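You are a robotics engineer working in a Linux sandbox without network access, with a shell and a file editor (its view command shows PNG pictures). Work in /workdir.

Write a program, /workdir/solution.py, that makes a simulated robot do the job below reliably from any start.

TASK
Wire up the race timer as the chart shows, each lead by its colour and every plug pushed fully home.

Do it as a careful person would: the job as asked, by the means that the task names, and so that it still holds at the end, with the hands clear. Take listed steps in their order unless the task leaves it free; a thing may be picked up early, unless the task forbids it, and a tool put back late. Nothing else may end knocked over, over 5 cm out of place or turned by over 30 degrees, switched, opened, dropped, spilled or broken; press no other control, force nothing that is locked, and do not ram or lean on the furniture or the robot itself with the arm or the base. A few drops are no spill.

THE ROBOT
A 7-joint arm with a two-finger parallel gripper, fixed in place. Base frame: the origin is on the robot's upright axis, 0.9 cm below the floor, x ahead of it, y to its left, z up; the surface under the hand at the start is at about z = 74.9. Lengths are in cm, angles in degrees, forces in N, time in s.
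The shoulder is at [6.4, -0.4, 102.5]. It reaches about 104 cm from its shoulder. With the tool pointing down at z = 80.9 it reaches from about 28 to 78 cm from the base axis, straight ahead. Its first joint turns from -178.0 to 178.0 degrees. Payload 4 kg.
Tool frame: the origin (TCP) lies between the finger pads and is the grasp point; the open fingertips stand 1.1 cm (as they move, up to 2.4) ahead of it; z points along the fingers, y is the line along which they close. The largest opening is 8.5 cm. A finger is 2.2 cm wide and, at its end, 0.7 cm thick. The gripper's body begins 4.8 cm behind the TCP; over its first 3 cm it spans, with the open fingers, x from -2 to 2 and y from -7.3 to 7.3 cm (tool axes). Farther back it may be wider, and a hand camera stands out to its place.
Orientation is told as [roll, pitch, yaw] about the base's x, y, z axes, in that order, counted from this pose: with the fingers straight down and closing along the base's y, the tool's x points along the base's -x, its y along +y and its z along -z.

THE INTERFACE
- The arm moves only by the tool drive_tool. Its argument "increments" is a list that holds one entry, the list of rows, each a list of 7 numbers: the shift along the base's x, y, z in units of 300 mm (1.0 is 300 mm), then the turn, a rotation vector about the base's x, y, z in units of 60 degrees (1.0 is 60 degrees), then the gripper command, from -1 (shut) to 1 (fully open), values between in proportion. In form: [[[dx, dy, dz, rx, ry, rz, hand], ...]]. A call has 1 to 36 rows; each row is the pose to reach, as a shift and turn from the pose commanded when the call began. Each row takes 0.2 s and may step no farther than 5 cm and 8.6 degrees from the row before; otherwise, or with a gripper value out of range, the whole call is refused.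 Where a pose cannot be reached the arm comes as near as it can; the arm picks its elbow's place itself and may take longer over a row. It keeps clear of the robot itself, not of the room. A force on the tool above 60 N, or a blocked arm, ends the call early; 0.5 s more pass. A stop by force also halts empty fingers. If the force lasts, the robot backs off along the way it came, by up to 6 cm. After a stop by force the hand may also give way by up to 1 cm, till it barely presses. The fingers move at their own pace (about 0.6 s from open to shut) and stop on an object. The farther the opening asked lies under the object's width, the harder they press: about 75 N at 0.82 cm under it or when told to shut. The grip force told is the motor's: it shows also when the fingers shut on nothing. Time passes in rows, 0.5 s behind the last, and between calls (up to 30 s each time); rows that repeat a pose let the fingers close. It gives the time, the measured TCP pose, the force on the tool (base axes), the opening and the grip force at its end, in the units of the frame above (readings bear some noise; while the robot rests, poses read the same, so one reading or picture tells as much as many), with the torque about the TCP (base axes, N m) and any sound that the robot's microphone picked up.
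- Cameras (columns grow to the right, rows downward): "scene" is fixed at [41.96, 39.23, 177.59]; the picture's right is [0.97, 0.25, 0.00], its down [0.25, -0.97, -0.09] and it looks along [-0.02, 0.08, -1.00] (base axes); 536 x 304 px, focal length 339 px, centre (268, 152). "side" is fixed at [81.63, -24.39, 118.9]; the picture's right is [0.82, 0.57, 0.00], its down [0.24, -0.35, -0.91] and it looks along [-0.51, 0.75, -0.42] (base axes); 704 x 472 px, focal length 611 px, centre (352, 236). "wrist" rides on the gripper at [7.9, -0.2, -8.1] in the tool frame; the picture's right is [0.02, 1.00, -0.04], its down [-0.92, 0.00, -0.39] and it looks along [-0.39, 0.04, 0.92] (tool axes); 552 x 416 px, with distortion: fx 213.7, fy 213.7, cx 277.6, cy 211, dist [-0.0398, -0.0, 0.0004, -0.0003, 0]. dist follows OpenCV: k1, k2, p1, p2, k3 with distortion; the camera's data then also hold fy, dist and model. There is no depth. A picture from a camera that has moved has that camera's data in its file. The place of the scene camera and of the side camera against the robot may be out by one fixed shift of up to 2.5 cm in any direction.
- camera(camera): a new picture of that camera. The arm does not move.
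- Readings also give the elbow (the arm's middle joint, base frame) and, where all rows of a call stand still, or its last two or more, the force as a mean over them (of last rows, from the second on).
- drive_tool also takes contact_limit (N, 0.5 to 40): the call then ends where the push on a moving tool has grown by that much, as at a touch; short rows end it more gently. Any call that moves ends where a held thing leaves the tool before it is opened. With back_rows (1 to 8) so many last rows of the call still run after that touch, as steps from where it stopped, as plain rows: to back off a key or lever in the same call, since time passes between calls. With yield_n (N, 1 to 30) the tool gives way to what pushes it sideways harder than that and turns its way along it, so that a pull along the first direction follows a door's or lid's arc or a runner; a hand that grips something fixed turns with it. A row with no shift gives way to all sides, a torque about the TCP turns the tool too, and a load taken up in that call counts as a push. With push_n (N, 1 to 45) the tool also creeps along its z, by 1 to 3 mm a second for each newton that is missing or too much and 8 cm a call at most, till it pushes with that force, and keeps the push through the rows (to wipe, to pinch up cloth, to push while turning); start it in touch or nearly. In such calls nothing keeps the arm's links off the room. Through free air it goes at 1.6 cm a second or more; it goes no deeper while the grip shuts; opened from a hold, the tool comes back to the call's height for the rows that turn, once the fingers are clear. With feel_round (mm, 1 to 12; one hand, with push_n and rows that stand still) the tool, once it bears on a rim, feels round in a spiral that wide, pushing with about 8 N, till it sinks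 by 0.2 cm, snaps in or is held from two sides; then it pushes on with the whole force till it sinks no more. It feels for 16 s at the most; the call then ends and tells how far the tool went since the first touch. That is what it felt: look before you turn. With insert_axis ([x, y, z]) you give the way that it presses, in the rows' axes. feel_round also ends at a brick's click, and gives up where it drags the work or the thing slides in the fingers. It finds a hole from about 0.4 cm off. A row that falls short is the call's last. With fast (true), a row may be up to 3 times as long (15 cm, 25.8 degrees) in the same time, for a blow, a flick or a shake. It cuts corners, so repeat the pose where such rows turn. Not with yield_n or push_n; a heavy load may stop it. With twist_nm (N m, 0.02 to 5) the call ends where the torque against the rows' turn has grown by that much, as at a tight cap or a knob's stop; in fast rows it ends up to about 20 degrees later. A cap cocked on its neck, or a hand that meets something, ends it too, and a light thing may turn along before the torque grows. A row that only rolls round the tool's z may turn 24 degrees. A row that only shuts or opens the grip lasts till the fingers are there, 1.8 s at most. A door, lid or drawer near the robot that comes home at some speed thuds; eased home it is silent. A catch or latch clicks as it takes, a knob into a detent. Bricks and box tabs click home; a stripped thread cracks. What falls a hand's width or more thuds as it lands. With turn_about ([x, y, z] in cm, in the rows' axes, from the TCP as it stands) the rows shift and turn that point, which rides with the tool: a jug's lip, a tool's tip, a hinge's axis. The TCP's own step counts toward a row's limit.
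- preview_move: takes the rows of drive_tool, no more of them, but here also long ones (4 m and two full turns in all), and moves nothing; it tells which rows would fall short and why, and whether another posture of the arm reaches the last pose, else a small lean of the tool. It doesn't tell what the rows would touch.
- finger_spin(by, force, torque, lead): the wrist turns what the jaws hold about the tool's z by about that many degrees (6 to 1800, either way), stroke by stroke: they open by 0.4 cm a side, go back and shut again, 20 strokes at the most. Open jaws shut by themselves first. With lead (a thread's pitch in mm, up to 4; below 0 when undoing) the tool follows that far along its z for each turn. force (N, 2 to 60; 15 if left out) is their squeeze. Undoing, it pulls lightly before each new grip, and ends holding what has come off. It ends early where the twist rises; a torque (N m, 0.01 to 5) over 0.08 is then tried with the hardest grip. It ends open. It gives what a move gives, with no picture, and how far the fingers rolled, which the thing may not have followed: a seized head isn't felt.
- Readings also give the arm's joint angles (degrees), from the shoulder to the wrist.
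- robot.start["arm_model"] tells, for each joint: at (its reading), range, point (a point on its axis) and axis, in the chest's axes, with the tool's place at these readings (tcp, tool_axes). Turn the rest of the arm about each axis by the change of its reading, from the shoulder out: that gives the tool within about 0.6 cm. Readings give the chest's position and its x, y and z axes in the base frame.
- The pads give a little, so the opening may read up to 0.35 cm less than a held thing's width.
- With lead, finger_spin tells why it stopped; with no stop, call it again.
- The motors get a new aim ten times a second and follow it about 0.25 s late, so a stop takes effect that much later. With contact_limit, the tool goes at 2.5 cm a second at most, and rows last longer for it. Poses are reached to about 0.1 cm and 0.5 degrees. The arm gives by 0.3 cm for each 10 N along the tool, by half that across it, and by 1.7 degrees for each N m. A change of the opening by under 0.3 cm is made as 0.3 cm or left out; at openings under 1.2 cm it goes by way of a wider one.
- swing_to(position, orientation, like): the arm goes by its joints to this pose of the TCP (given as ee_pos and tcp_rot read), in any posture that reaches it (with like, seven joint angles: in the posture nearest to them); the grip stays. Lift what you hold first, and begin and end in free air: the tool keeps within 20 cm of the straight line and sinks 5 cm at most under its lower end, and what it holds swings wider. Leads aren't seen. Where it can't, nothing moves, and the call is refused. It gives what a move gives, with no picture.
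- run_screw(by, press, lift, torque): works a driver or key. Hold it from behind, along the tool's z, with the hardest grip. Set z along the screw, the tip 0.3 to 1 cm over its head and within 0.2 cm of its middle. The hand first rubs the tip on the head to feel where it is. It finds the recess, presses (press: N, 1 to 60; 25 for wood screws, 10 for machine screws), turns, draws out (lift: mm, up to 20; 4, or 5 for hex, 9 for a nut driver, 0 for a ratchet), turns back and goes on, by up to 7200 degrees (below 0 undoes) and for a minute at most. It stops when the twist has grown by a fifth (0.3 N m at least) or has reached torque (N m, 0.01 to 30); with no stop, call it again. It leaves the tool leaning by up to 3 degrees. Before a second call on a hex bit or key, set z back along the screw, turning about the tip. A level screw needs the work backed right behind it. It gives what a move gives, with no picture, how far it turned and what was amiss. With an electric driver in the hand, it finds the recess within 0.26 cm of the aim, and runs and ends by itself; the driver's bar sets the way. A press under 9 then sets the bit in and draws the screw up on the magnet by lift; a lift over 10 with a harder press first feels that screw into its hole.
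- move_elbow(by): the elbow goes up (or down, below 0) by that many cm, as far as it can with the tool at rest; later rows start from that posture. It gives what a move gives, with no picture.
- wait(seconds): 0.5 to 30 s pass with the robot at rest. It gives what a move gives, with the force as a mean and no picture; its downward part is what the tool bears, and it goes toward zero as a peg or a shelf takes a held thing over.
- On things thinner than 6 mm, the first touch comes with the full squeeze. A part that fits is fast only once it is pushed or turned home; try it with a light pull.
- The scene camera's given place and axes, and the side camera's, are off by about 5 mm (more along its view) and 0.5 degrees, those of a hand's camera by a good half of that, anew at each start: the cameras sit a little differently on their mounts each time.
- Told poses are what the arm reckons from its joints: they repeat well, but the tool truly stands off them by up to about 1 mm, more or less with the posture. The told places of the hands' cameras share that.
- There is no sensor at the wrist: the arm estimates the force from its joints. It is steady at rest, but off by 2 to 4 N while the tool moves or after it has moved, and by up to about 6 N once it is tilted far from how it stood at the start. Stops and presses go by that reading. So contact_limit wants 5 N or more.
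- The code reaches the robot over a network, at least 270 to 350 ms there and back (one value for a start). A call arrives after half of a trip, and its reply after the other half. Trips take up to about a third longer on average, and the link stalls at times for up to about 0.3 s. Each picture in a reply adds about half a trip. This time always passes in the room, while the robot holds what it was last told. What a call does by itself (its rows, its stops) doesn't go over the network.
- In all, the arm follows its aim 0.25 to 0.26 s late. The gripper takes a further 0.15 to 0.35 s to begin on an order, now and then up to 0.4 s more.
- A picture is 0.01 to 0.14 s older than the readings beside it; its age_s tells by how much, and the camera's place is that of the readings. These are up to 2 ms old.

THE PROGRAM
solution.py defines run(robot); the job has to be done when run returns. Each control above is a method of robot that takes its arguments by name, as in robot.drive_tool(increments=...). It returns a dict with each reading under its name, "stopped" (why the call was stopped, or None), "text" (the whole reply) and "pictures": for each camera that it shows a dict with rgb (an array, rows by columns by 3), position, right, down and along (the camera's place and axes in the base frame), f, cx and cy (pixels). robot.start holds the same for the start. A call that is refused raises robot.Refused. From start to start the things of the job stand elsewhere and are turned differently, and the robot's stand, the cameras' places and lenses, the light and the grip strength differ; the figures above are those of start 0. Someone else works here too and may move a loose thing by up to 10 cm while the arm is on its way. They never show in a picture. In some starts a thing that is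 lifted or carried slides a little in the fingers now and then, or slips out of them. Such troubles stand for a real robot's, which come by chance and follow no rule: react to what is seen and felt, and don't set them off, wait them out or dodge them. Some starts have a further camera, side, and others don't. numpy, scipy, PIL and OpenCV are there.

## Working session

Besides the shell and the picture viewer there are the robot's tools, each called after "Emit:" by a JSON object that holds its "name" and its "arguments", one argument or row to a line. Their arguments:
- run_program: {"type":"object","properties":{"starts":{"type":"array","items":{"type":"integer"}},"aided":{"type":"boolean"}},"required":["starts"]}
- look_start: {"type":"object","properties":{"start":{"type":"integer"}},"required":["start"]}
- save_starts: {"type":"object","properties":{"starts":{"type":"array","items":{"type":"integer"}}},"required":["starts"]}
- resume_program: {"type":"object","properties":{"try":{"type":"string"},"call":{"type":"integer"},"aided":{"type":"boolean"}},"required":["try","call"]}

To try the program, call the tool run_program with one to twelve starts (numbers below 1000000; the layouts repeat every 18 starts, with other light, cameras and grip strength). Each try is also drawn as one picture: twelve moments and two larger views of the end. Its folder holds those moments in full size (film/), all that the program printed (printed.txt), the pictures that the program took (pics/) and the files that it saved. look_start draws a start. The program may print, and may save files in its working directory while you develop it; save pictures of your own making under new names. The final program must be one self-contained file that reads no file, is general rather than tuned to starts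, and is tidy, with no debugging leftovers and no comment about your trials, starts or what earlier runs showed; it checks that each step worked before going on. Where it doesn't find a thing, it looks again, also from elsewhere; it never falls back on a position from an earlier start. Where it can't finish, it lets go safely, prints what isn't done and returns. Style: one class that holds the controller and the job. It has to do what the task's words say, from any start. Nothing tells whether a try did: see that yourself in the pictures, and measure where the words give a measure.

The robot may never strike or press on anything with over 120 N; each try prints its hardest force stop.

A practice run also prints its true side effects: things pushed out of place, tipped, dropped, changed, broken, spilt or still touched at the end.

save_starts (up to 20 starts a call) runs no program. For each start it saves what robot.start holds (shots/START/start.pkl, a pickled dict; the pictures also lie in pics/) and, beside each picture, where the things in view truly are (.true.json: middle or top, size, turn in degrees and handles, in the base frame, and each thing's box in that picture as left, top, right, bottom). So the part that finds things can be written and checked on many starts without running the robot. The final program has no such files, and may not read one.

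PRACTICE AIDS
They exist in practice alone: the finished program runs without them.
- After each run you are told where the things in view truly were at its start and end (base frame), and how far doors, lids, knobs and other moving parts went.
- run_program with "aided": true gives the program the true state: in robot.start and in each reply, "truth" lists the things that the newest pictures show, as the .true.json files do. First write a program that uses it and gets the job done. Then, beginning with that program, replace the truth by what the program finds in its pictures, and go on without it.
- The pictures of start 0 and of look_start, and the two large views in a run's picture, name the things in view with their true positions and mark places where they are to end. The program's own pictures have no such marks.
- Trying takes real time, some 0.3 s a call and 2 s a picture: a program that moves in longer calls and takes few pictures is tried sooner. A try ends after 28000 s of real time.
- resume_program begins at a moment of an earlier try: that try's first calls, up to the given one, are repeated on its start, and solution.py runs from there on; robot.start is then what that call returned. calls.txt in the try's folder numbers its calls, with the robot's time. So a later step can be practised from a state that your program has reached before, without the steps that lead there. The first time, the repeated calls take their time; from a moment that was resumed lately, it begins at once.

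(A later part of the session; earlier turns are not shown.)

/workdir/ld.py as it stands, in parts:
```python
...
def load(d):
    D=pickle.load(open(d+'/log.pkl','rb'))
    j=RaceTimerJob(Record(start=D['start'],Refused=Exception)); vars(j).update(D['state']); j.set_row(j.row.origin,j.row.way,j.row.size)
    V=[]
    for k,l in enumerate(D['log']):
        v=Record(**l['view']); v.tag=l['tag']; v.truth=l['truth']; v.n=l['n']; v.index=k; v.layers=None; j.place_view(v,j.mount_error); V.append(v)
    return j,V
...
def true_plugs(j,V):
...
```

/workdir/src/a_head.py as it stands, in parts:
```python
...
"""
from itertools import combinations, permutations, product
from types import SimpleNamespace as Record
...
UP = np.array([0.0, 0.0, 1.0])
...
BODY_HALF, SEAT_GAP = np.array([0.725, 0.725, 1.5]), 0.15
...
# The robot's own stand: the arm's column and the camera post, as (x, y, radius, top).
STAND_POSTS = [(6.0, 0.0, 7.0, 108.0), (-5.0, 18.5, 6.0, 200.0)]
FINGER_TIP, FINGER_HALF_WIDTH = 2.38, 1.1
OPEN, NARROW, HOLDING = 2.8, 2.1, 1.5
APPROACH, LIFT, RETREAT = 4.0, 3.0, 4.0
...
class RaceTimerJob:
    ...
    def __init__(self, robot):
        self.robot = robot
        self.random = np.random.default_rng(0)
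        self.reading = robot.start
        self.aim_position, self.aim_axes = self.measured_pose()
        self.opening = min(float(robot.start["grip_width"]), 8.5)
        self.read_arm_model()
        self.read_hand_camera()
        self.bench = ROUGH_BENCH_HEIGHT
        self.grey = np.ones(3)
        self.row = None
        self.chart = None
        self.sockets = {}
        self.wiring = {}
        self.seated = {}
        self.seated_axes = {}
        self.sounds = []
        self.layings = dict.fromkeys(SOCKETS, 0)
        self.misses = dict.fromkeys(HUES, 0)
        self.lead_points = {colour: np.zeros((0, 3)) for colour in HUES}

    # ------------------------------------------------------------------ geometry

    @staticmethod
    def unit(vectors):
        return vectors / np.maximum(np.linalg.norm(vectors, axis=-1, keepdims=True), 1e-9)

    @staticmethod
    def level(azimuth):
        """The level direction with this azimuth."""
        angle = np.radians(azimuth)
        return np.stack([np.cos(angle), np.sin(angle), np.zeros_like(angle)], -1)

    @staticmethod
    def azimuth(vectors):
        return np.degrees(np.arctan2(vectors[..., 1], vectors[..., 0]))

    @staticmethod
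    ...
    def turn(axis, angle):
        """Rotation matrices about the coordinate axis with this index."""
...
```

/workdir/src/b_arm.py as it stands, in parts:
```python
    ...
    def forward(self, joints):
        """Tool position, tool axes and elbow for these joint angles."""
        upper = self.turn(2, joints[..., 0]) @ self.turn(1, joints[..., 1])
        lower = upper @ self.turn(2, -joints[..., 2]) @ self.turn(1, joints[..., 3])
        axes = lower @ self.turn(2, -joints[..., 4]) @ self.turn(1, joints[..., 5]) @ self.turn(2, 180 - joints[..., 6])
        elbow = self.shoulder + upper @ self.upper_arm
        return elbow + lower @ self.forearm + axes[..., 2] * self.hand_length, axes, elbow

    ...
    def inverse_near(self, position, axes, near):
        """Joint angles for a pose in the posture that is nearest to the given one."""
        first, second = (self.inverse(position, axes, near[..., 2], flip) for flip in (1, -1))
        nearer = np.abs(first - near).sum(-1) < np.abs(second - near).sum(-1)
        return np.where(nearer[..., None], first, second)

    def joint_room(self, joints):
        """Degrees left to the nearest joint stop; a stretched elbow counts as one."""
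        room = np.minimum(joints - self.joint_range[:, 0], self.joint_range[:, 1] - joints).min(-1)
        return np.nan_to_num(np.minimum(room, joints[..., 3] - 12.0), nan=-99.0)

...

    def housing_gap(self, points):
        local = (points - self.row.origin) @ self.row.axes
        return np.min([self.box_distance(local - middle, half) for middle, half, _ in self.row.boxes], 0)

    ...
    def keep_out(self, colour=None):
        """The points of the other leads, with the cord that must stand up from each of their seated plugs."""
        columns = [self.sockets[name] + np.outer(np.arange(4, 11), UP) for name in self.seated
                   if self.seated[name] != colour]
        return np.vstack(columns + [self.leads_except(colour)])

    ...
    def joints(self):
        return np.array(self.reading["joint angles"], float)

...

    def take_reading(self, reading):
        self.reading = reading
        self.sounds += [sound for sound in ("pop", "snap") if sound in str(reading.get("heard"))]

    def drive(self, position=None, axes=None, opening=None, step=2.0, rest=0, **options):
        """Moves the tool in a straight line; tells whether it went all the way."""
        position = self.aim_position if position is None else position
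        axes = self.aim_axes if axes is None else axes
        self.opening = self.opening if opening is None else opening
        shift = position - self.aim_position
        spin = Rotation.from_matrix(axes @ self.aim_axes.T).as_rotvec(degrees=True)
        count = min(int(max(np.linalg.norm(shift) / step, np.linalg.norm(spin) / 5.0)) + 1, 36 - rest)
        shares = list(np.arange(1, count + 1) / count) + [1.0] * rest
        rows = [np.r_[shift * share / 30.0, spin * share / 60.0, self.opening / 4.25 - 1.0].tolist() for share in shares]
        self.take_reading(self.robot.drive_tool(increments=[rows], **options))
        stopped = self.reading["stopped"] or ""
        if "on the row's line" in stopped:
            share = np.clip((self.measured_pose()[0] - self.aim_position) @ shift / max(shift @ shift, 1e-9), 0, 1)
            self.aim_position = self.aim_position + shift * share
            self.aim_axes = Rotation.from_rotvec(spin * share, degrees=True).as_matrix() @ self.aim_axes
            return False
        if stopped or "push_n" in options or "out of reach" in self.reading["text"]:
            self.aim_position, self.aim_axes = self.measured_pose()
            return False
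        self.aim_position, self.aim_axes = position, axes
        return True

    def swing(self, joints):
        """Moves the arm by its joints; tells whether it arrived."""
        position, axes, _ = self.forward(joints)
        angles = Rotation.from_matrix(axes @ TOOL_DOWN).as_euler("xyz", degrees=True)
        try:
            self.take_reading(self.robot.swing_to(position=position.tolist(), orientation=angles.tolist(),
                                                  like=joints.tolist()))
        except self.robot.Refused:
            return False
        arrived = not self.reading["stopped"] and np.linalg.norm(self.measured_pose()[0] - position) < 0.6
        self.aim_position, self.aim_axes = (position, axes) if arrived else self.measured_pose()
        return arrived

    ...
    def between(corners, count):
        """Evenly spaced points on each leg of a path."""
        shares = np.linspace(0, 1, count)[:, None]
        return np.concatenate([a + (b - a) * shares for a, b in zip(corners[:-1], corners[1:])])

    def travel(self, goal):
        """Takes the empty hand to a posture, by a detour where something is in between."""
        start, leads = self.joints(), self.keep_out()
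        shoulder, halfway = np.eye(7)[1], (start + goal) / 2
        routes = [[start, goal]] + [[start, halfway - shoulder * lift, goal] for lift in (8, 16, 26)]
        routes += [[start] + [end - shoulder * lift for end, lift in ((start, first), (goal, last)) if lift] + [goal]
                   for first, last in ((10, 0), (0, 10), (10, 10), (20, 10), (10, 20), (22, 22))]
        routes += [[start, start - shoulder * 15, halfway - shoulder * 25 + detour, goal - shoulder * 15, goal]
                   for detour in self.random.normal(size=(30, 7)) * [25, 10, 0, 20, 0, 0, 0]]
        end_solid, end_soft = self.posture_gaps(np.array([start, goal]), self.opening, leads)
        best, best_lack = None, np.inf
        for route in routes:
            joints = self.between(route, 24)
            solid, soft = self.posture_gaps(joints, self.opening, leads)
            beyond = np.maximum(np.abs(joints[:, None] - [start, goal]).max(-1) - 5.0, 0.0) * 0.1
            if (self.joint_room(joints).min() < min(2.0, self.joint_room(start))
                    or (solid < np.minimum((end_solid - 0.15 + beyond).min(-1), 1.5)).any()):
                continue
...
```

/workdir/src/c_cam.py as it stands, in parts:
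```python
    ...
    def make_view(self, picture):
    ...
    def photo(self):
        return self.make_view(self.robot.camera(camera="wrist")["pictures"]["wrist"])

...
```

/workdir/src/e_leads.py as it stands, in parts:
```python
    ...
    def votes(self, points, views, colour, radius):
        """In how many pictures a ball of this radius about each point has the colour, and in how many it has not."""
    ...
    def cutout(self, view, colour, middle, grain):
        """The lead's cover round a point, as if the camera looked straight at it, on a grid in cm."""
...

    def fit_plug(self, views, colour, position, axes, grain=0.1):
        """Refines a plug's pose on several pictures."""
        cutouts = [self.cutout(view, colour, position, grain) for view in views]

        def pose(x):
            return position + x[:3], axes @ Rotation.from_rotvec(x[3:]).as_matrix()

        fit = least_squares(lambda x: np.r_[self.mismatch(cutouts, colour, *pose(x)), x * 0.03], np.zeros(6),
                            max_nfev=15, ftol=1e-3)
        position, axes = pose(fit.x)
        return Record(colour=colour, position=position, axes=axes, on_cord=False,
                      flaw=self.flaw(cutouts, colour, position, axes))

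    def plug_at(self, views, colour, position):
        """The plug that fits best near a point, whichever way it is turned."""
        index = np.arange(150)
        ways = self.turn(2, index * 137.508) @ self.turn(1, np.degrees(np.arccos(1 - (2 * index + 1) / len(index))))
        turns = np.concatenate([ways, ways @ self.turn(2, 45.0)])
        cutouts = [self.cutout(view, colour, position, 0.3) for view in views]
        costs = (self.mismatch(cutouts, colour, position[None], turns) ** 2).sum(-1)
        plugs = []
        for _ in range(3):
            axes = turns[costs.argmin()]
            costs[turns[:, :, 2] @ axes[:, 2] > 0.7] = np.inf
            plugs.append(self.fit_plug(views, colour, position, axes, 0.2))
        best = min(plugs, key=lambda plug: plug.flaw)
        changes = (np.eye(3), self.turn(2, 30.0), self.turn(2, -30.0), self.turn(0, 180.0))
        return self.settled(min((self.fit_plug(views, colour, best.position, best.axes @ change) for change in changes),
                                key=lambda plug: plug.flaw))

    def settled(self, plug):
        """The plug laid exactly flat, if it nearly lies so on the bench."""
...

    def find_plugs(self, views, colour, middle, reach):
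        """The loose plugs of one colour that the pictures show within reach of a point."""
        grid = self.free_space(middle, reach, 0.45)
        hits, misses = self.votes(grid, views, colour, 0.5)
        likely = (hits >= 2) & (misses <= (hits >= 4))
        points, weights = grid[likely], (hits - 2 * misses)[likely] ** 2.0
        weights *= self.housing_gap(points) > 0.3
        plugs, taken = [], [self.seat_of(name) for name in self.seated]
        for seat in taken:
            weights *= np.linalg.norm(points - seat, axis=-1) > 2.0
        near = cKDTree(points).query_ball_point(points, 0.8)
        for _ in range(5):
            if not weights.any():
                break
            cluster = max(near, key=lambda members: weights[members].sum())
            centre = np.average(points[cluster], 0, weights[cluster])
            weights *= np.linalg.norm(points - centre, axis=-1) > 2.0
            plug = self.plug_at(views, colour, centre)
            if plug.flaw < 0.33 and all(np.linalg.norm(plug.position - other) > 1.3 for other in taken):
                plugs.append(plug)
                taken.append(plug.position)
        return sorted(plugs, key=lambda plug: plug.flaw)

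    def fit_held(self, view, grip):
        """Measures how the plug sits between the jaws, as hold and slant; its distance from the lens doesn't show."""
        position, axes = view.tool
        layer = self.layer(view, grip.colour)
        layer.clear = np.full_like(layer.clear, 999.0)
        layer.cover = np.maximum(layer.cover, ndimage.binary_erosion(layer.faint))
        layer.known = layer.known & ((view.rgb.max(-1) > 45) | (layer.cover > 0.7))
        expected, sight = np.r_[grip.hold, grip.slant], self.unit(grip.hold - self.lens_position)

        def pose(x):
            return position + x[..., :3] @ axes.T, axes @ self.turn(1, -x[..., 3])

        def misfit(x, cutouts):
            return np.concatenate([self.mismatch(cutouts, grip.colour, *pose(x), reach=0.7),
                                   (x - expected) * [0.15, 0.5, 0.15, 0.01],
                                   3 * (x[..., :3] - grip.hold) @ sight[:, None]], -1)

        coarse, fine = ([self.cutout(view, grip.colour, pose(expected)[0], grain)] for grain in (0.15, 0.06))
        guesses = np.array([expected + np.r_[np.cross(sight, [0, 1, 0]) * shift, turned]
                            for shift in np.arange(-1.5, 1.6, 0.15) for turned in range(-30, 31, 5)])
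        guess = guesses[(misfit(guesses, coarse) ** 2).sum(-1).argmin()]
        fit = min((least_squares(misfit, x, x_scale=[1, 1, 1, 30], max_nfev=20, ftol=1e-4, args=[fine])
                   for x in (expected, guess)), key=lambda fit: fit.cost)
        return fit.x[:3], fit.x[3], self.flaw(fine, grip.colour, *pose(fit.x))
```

View /workdir/v/a.png

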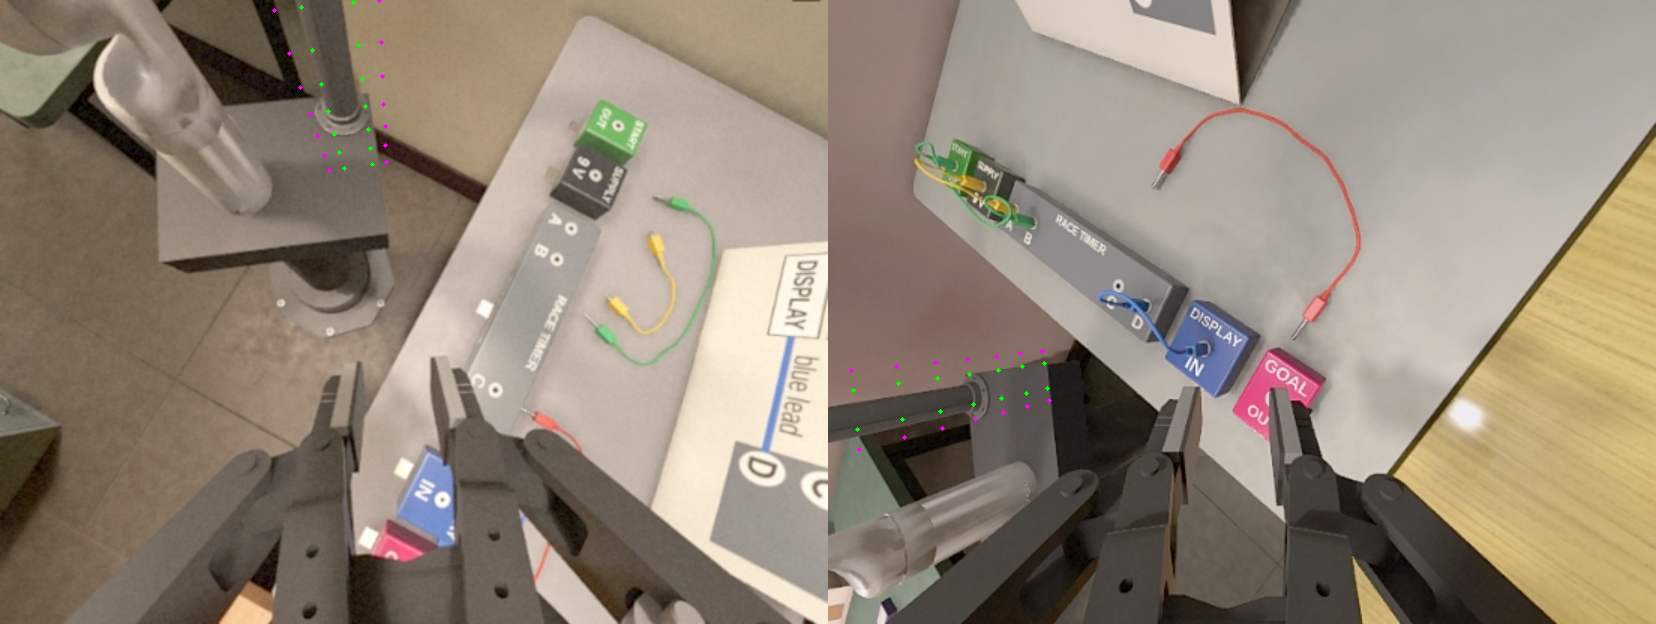

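```bash
cd /workdir && cp -r src old/src2 && python3 - <<'EOF'
import re
def sub(f,a,b,n=1):
    s=open(f).read(); assert s.count(a)>=1,(f,a); open(f,'w').write(s.replace(a,b) if n==0 else s.replace(a,b,n))
A,B,C,E,F='src/a_head.py','src/b_arm.py','src/c_cam.py','src/e_leads.py','src/f_plan.py'
sub(A,'from itertools import','import re\nfrom itertools import')
sub(A,'(-5.0, 18.5, 6.0, 200.0)','(-5.0, 18.3, 3.0, 200.0)')
sub(A,'OPEN, NARROW, HOLDING = 2.8, 2.1, 1.5','WIDE, OPEN, NARROW, HOLDING = 7.0, 2.8, 2.1, 1.5')
sub(A,'''        self.sounds = []
''','''        self.doubtful = set()
        self.snapped = False
''')
sub(B,'''    def take_reading(self, reading):
        self.reading = reading
        self.sounds += [sound for sound in ("pop", "snap") if sound in str(reading.get("heard"))]
''','''    def listen(self, reply):
        """A plug snaps as it goes home and pops as it comes loose; a pop may be that of any plug near the hand."""
        for sound in re.findall("snap|pop", str(reply.get("heard"))):
            self.snapped = sound == "snap"
            if not self.snapped:
                self.doubtful |= {name for name in self.seated
                                  if np.linalg.norm((self.sockets[name] - self.aim_position)[:2]) < 30}
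        return reply
''')
sub(B,'self.take_reading(self.robot.drive_tool(increments=[rows], **options))','self.reading = self.listen(self.robot.drive_tool(increments=[rows], **options))')
sub(B,'''            self.take_reading(self.robot.swing_to(position=position.tolist(), orientation=angles.tolist(),
                                                  like=joints.tolist()))''','''            self.reading = self.listen(self.robot.swing_to(position=position.tolist(), orientation=angles.tolist(),
                                                           like=joints.tolist()))''')
sub(C,'self.make_view(self.robot.camera(camera="wrist")["pictures"]["wrist"])','self.make_view(self.listen(self.robot.camera(camera="wrist"))["pictures"]["wrist"])')
sub(B,'''    def housing_gap(self, points):''','''    @staticmethod
    def finger_height(position, axes, opening=HOLDING):
        """The height of the fingers' lowest corner."""
        return (position[..., 2] + axes[..., 2, 2] * FINGER_TIP - np.abs(axes[..., 2, 0]) * FINGER_HALF_WIDTH
                - np.abs(axes[..., 2, 1]) * (opening / 2 + 0.6))

    def housing_gap(self, points):''')
s=open(B).read()
i=s.index('    def travel(self, goal):'); k=s.index('        end_solid, end_soft =')
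s=s[:i]+'''    def backed_off(self, joints):
        """The posture with the hand drawn back along its fingers, in a list that is empty where there is none."""
        position, axes, _ = self.forward(joints)
        drawn = self.inverse_near(position - np.outer((7.0, 4.0), axes[:, 2]), axes, joints)
        return list(drawn[(self.joint_room(drawn) > 3) & (np.abs(drawn - joints).max(-1) < 40)][:1])

    def travel(self, goal):
        """Takes the empty hand to a posture, by a detour where something is in between."""
        start, leads, shoulder = self.joints(), self.keep_out(), np.eye(7)[1]
        routes = []
        for first, last in product(([start], [start] + self.backed_off(start)), ([goal], self.backed_off(goal) + [goal])):
            a, b = first[-1], last[0]
            routes += [first + last] + [first + [(a + b) / 2 - shoulder * lift] + last for lift in (8, 16, 26)]
            routes += [first + [end - shoulder * lift for end, lift in zip((a, b), lifts) if lift] + last
                       for lifts in ((10, 0), (0, 10), (10, 10), (20, 10), (10, 20), (22, 22))]
        routes.sort(key=len)
        routes += [[start, start - shoulder * 15, (start + goal) / 2 - shoulder * 25 + detour, goal - shoulder * 15, goal]
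                   for detour in self.random.normal(size=(30, 7)) * [25, 10, 0, 20, 0, 0, 0]]
'''+s[k:]
open(B,'w').write(s)

# plug fitting
sub(E,'''    def fit_plug(self, views, colour, position, axes, grain=0.1):
        """Refines a plug's pose on several pictures."""
        cutouts = [self.cutout(view, colour, position, grain) for view in views]

        def pose(x):
            return position + x[:3], axes @ Rotation.from_rotvec(x[3:]).as_matrix()
''','''    def fit_plug(self, views, colour, position, axes, grain=0.1, flat=False):
        """Refines a plug's pose on several pictures; one that lies flat can only shift and turn on the bench."""
        cutouts = [self.cutout(view, colour, position, grain) for view in views]
        freedom = np.array([1, 1, 0, 0, 0, 1]) if flat else np.ones(6)

        def pose(x):
            return position + (x * freedom)[:3], Rotation.from_rotvec((x * freedom)[3:]).as_matrix() @ axes
''')
sub(E,'axes=axes, on_cord=False,','axes=axes, flat=flat, cord=0.0,')
s=open(E).read()
i=s.index('        return self.settled(min('); k=s.index('    def find_plugs(')
s=s[:i]+'''        best = min((self.fit_plug(views, colour, best.position, best.axes @ change) for change in changes),
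                   key=lambda plug: plug.flaw)
        rise = best.position[2] - self.bench - BODY_HALF[0] * self.row.size
        if rise < 0.45 and abs(best.axes[2, 2]) < 0.35:
            axes = self.turn(2, self.azimuth(best.axes[:, 2])) @ self.turn(1, 90.0)
            lying = self.fit_plug(views, colour, best.position - UP * rise, axes, flat=True)
            if lying.flaw < best.flaw + 0.04:
                return lying
        return best

'''+s[k:]
s=s.replace('''    def fit_held(self, view, grip):''','''    def vacant(self, name, views):
        """Whether the pictures show that no plug of its colour stands in a socket."""
        column = self.sockets[name] + np.outer((0.7, 1.6, 2.5), UP)
        return (self.votes(column, views, self.seated[name], 0.0)[1] >= 2).any()

    def fit_held(self, view, grip):''')
open(E,'w').write(s)
EOF
./mk.sh && export OMP_NUM_THREADS=1 OPENBLAS_NUM_THREADS=1 && cat > t23.py <<'EOF'
# flat test on the inspections of a run + vacancy test on the locate views
from ld import *
import re
for d in sys.argv[1:]:
    j,V=load(d); D=pickle.load(open(d+'/log.pkl','rb')); txt=open(d+'/dev.txt').read()
    locs=[(int(a),int(b)) for a,b in re.findall(r'LOCATE \w+ views (\d+)\.\.(\d+)',txt)]
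    for k,l in enumerate(D['log']):
        if 'state' in l and l['plug'] is not None:
            a,b=max(x for x in locs if x[0]<k); views=V[a:k+1]; p=l['plug']; vars(j).update(pickle.loads(l['state']))
            T=[t for t in true_plugs(j,[V[k]]) if t.colour==p.colour]; t=min(T,key=lambda t:np.linalg.norm(t.position-p.position))
            fl=[]; orig=j.fit_plug
            def spy(*a,**kw):
                r=orig(*a,**kw); fl.append(r); return r
            j.fit_plug=spy; q=j.plug_at(views,p.colour,p.position); del j.fit_plug
            trueflat=abs(t.tilt-90)<=1 and t.position[2]<j.bench+0.73*j.row.size+0.3
            if fl[-1].flat:
                free=min(fl[-5:-1],key=lambda x:x.flaw); dd=fl[-1].flaw-free.flaw
                if dd>0.02 or not trueflat: print(d[-7:],k,p.colour,'truetilt',t.tilt,'was',p.flat,'now',q.flat,'dflaw %.3f'%dd,'free tilt %.0f'%np.degrees(np.arccos(-free.axes[2,2])),'err',q.position-t.position)
            for name in j.seated:
                col=j.sockets[name]+np.outer((0.7,1.6,2.5),UP); h,m=j.votes(col,views,j.seated[name],0.)
                if m.any(): print('   VAC',d[-7:],a,k,name,h,m)
            for v in views: v.layers=None
EOF
(python3 t23.py runs/011_start{0,1,2,3,4,5} > o1.txt 2>&1 &) ; python3 t23.py runs/011_start{6,7,8,9,10,11} > o2.txt 2>&1; sleep 20; cat o1.txt o2.txt
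```

```text
_start0 18 yellow truetilt 84 was False now False dflaw 0.075 free tilt 84 err [-0.1  -0.06  0.02]
_start0 34 blue truetilt 90 was True now True dflaw 0.031 free tilt 89 err [-0.09 -0.04 -0.04]
_start0 49 red truetilt 90 was True now True dflaw 0.022 free tilt 89 err [-0.11 -0.07 -0.04]
_start1 12 blue truetilt 90 was True now True dflaw 0.022 free tilt 89 err [-0.09  0.05 -0.07]
_start1 49 green truetilt 90 was True now True dflaw 0.021 free tilt 91 err [-0.01  0.01 -0.07]
_start1 54 green truetilt 90 was True now True dflaw 0.027 free tilt 90 err [-0.09  0.01 -0.07]
_start1 77 green truetilt 90 was False now True dflaw 0.022 free tilt 96 err [-0.13 -0.04 -0.07]
   VAC _start1 71 77 SUPPLY [0 0 0] [2 2 2]
   VAC _start1 81 87 A [3 2 2] [0 1 0]
_start1 101 red truetilt 90 was True now True dflaw 0.023 free tilt 91 err [-0.1   0.08 -0.07]
_start2 43 blue truetilt 90 was True now False dflaw 0.041 free tilt 92 err [-0.05 -0.02  0.16]
_start2 70 red truetilt 90 was True now True dflaw 0.030 free tilt 89 err [-0.06 -0.01 -0.04]
_start2 96 green truetilt 90 was True now True dflaw 0.021 free tilt 90 err [-0.04 -0.14 -0.04]
_start3 49 red truetilt 90 was True now True dflaw 0.028 free tilt 91 err [-0.03 -0.03 -0.01]
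_start4 12 yellow truetilt 90 was True now True dflaw 0.022 free tilt 89 err [-0.02 -0.    0.06]
_start5 12 blue truetilt 87 was True now False dflaw 0.054 free tilt 88 err [-0.12  0.12  0.12]
_start5 20 blue truetilt 93 was False now False dflaw 0.048 free tilt 93 err [-0.1   0.05 -0.05]
_start5 42 yellow truetilt 89 was True now True dflaw 0.020 free tilt 87 err [-0.19  0.04 -0.08]
_start5 107 red truetilt 90 was True now True dflaw 0.037 free tilt 89 err [-0.04  0.14 -0.08]
   VAC _start5 104 107 A [0 1 1] [1 0 0]
_start5 114 red truetilt 90 was True now True dflaw 0.027 free tilt 92 err [-0.16  0.1  -0.08]
_start6 32 yellow truetilt 90 was False now True dflaw 0.022 free tilt 92 err [-0.02 -0.04  0.  ]
   VAC _start6 88 92 D [0 0 0] [0 0 1]
_start7 11 yellow truetilt 90 was False now True dflaw 0.038 free tilt 90 err [ 0.05 -0.24 -0.06]
_start7 27 blue truetilt 90 was True now True dflaw 0.027 free tilt 90 err [-0.16 -0.18 -0.06]
   VAC _start7 23 27 A [0 1 0] [1 0 1]
_start7 32 blue truetilt 90 was False now True dflaw 0.034 free tilt 92 err [-0.08 -0.22 -0.06]
   VAC _start7 29 32 A [0 0 0] [1 1 0]
_start7 47 green truetilt 90 was True now True dflaw 0.032 free tilt 89 err [-0.05 -0.12 -0.06]
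   VAC _start7 44 47 A [0 0 0] [2 2 2]
   VAC _start7 51 54 A [0 0 0] [2 2 1]
_start7 61 red truetilt 90 was True now True dflaw 0.039 free tilt 87 err [-0.2  -0.23 -0.06]
_start7 66 red truetilt 89 was True now False dflaw 0.062 free tilt 88 err [-0.12 -0.16  0.13]
_start7 74 red truetilt 90 was False now False dflaw 0.059 free tilt 91 err [-0.11 -0.14  0.29]
   VAC _start7 70 74 A [0 0 0] [1 0 0]
_start8 11 yellow truetilt 90 was True now True dflaw 0.025 free tilt 92 err [ 0.04 -0.01 -0.03]
_start9 30 blue truetilt 86 was True now True dflaw 0.017 free tilt 87 err [-0.44 -0.02 -0.02]
_start9 35 blue truetilt 78 was False now False dflaw 0.103 free tilt 78 err [-0.41  0.24  0.05]
_start9 106 red truetilt 85 was False now False dflaw 0.060 free tilt 75 err [-0.11  0.01  0.03]
_start9 110 red truetilt 82 was False now False dflaw 0.069 free tilt 82 err [-0.04  0.02 -0.06]
   VAC _start9 107 110 C [1 1 2] [1 1 1]
start10 34 yellow truetilt 90 was False now False dflaw 0.050 free tilt 90 err [ 0.05  0.05 -0.04]
start10 57 green truetilt 90 was False now False dflaw 0.046 free tilt 90 err [ 0.1  -0.   -0.02]
start10 65 green truetilt 90 was True now True dflaw 0.027 free tilt 90 err [ 0.1  -0.03 -0.27]
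start10 73 red truetilt 90 was True now False dflaw 0.052 free tilt 89 err [-0.01 -0.05 -0.07]
start10 81 red truetilt 90 was False now False dflaw 0.059 free tilt 90 err [ 0.02 -0.01 -0.03]
start11 26 blue truetilt 90 was True now True dflaw 0.022 free tilt 90 err [ 0.09 -0.07 -0.02]
start11 41 red truetilt 90 was True now True dflaw 0.027 free tilt 90 err [-0.01  0.   -0.02]
start11 62 green truetilt 90 was True now False dflaw 0.065 free tilt 91 err [ 0.03 -0.04  0.19]
```

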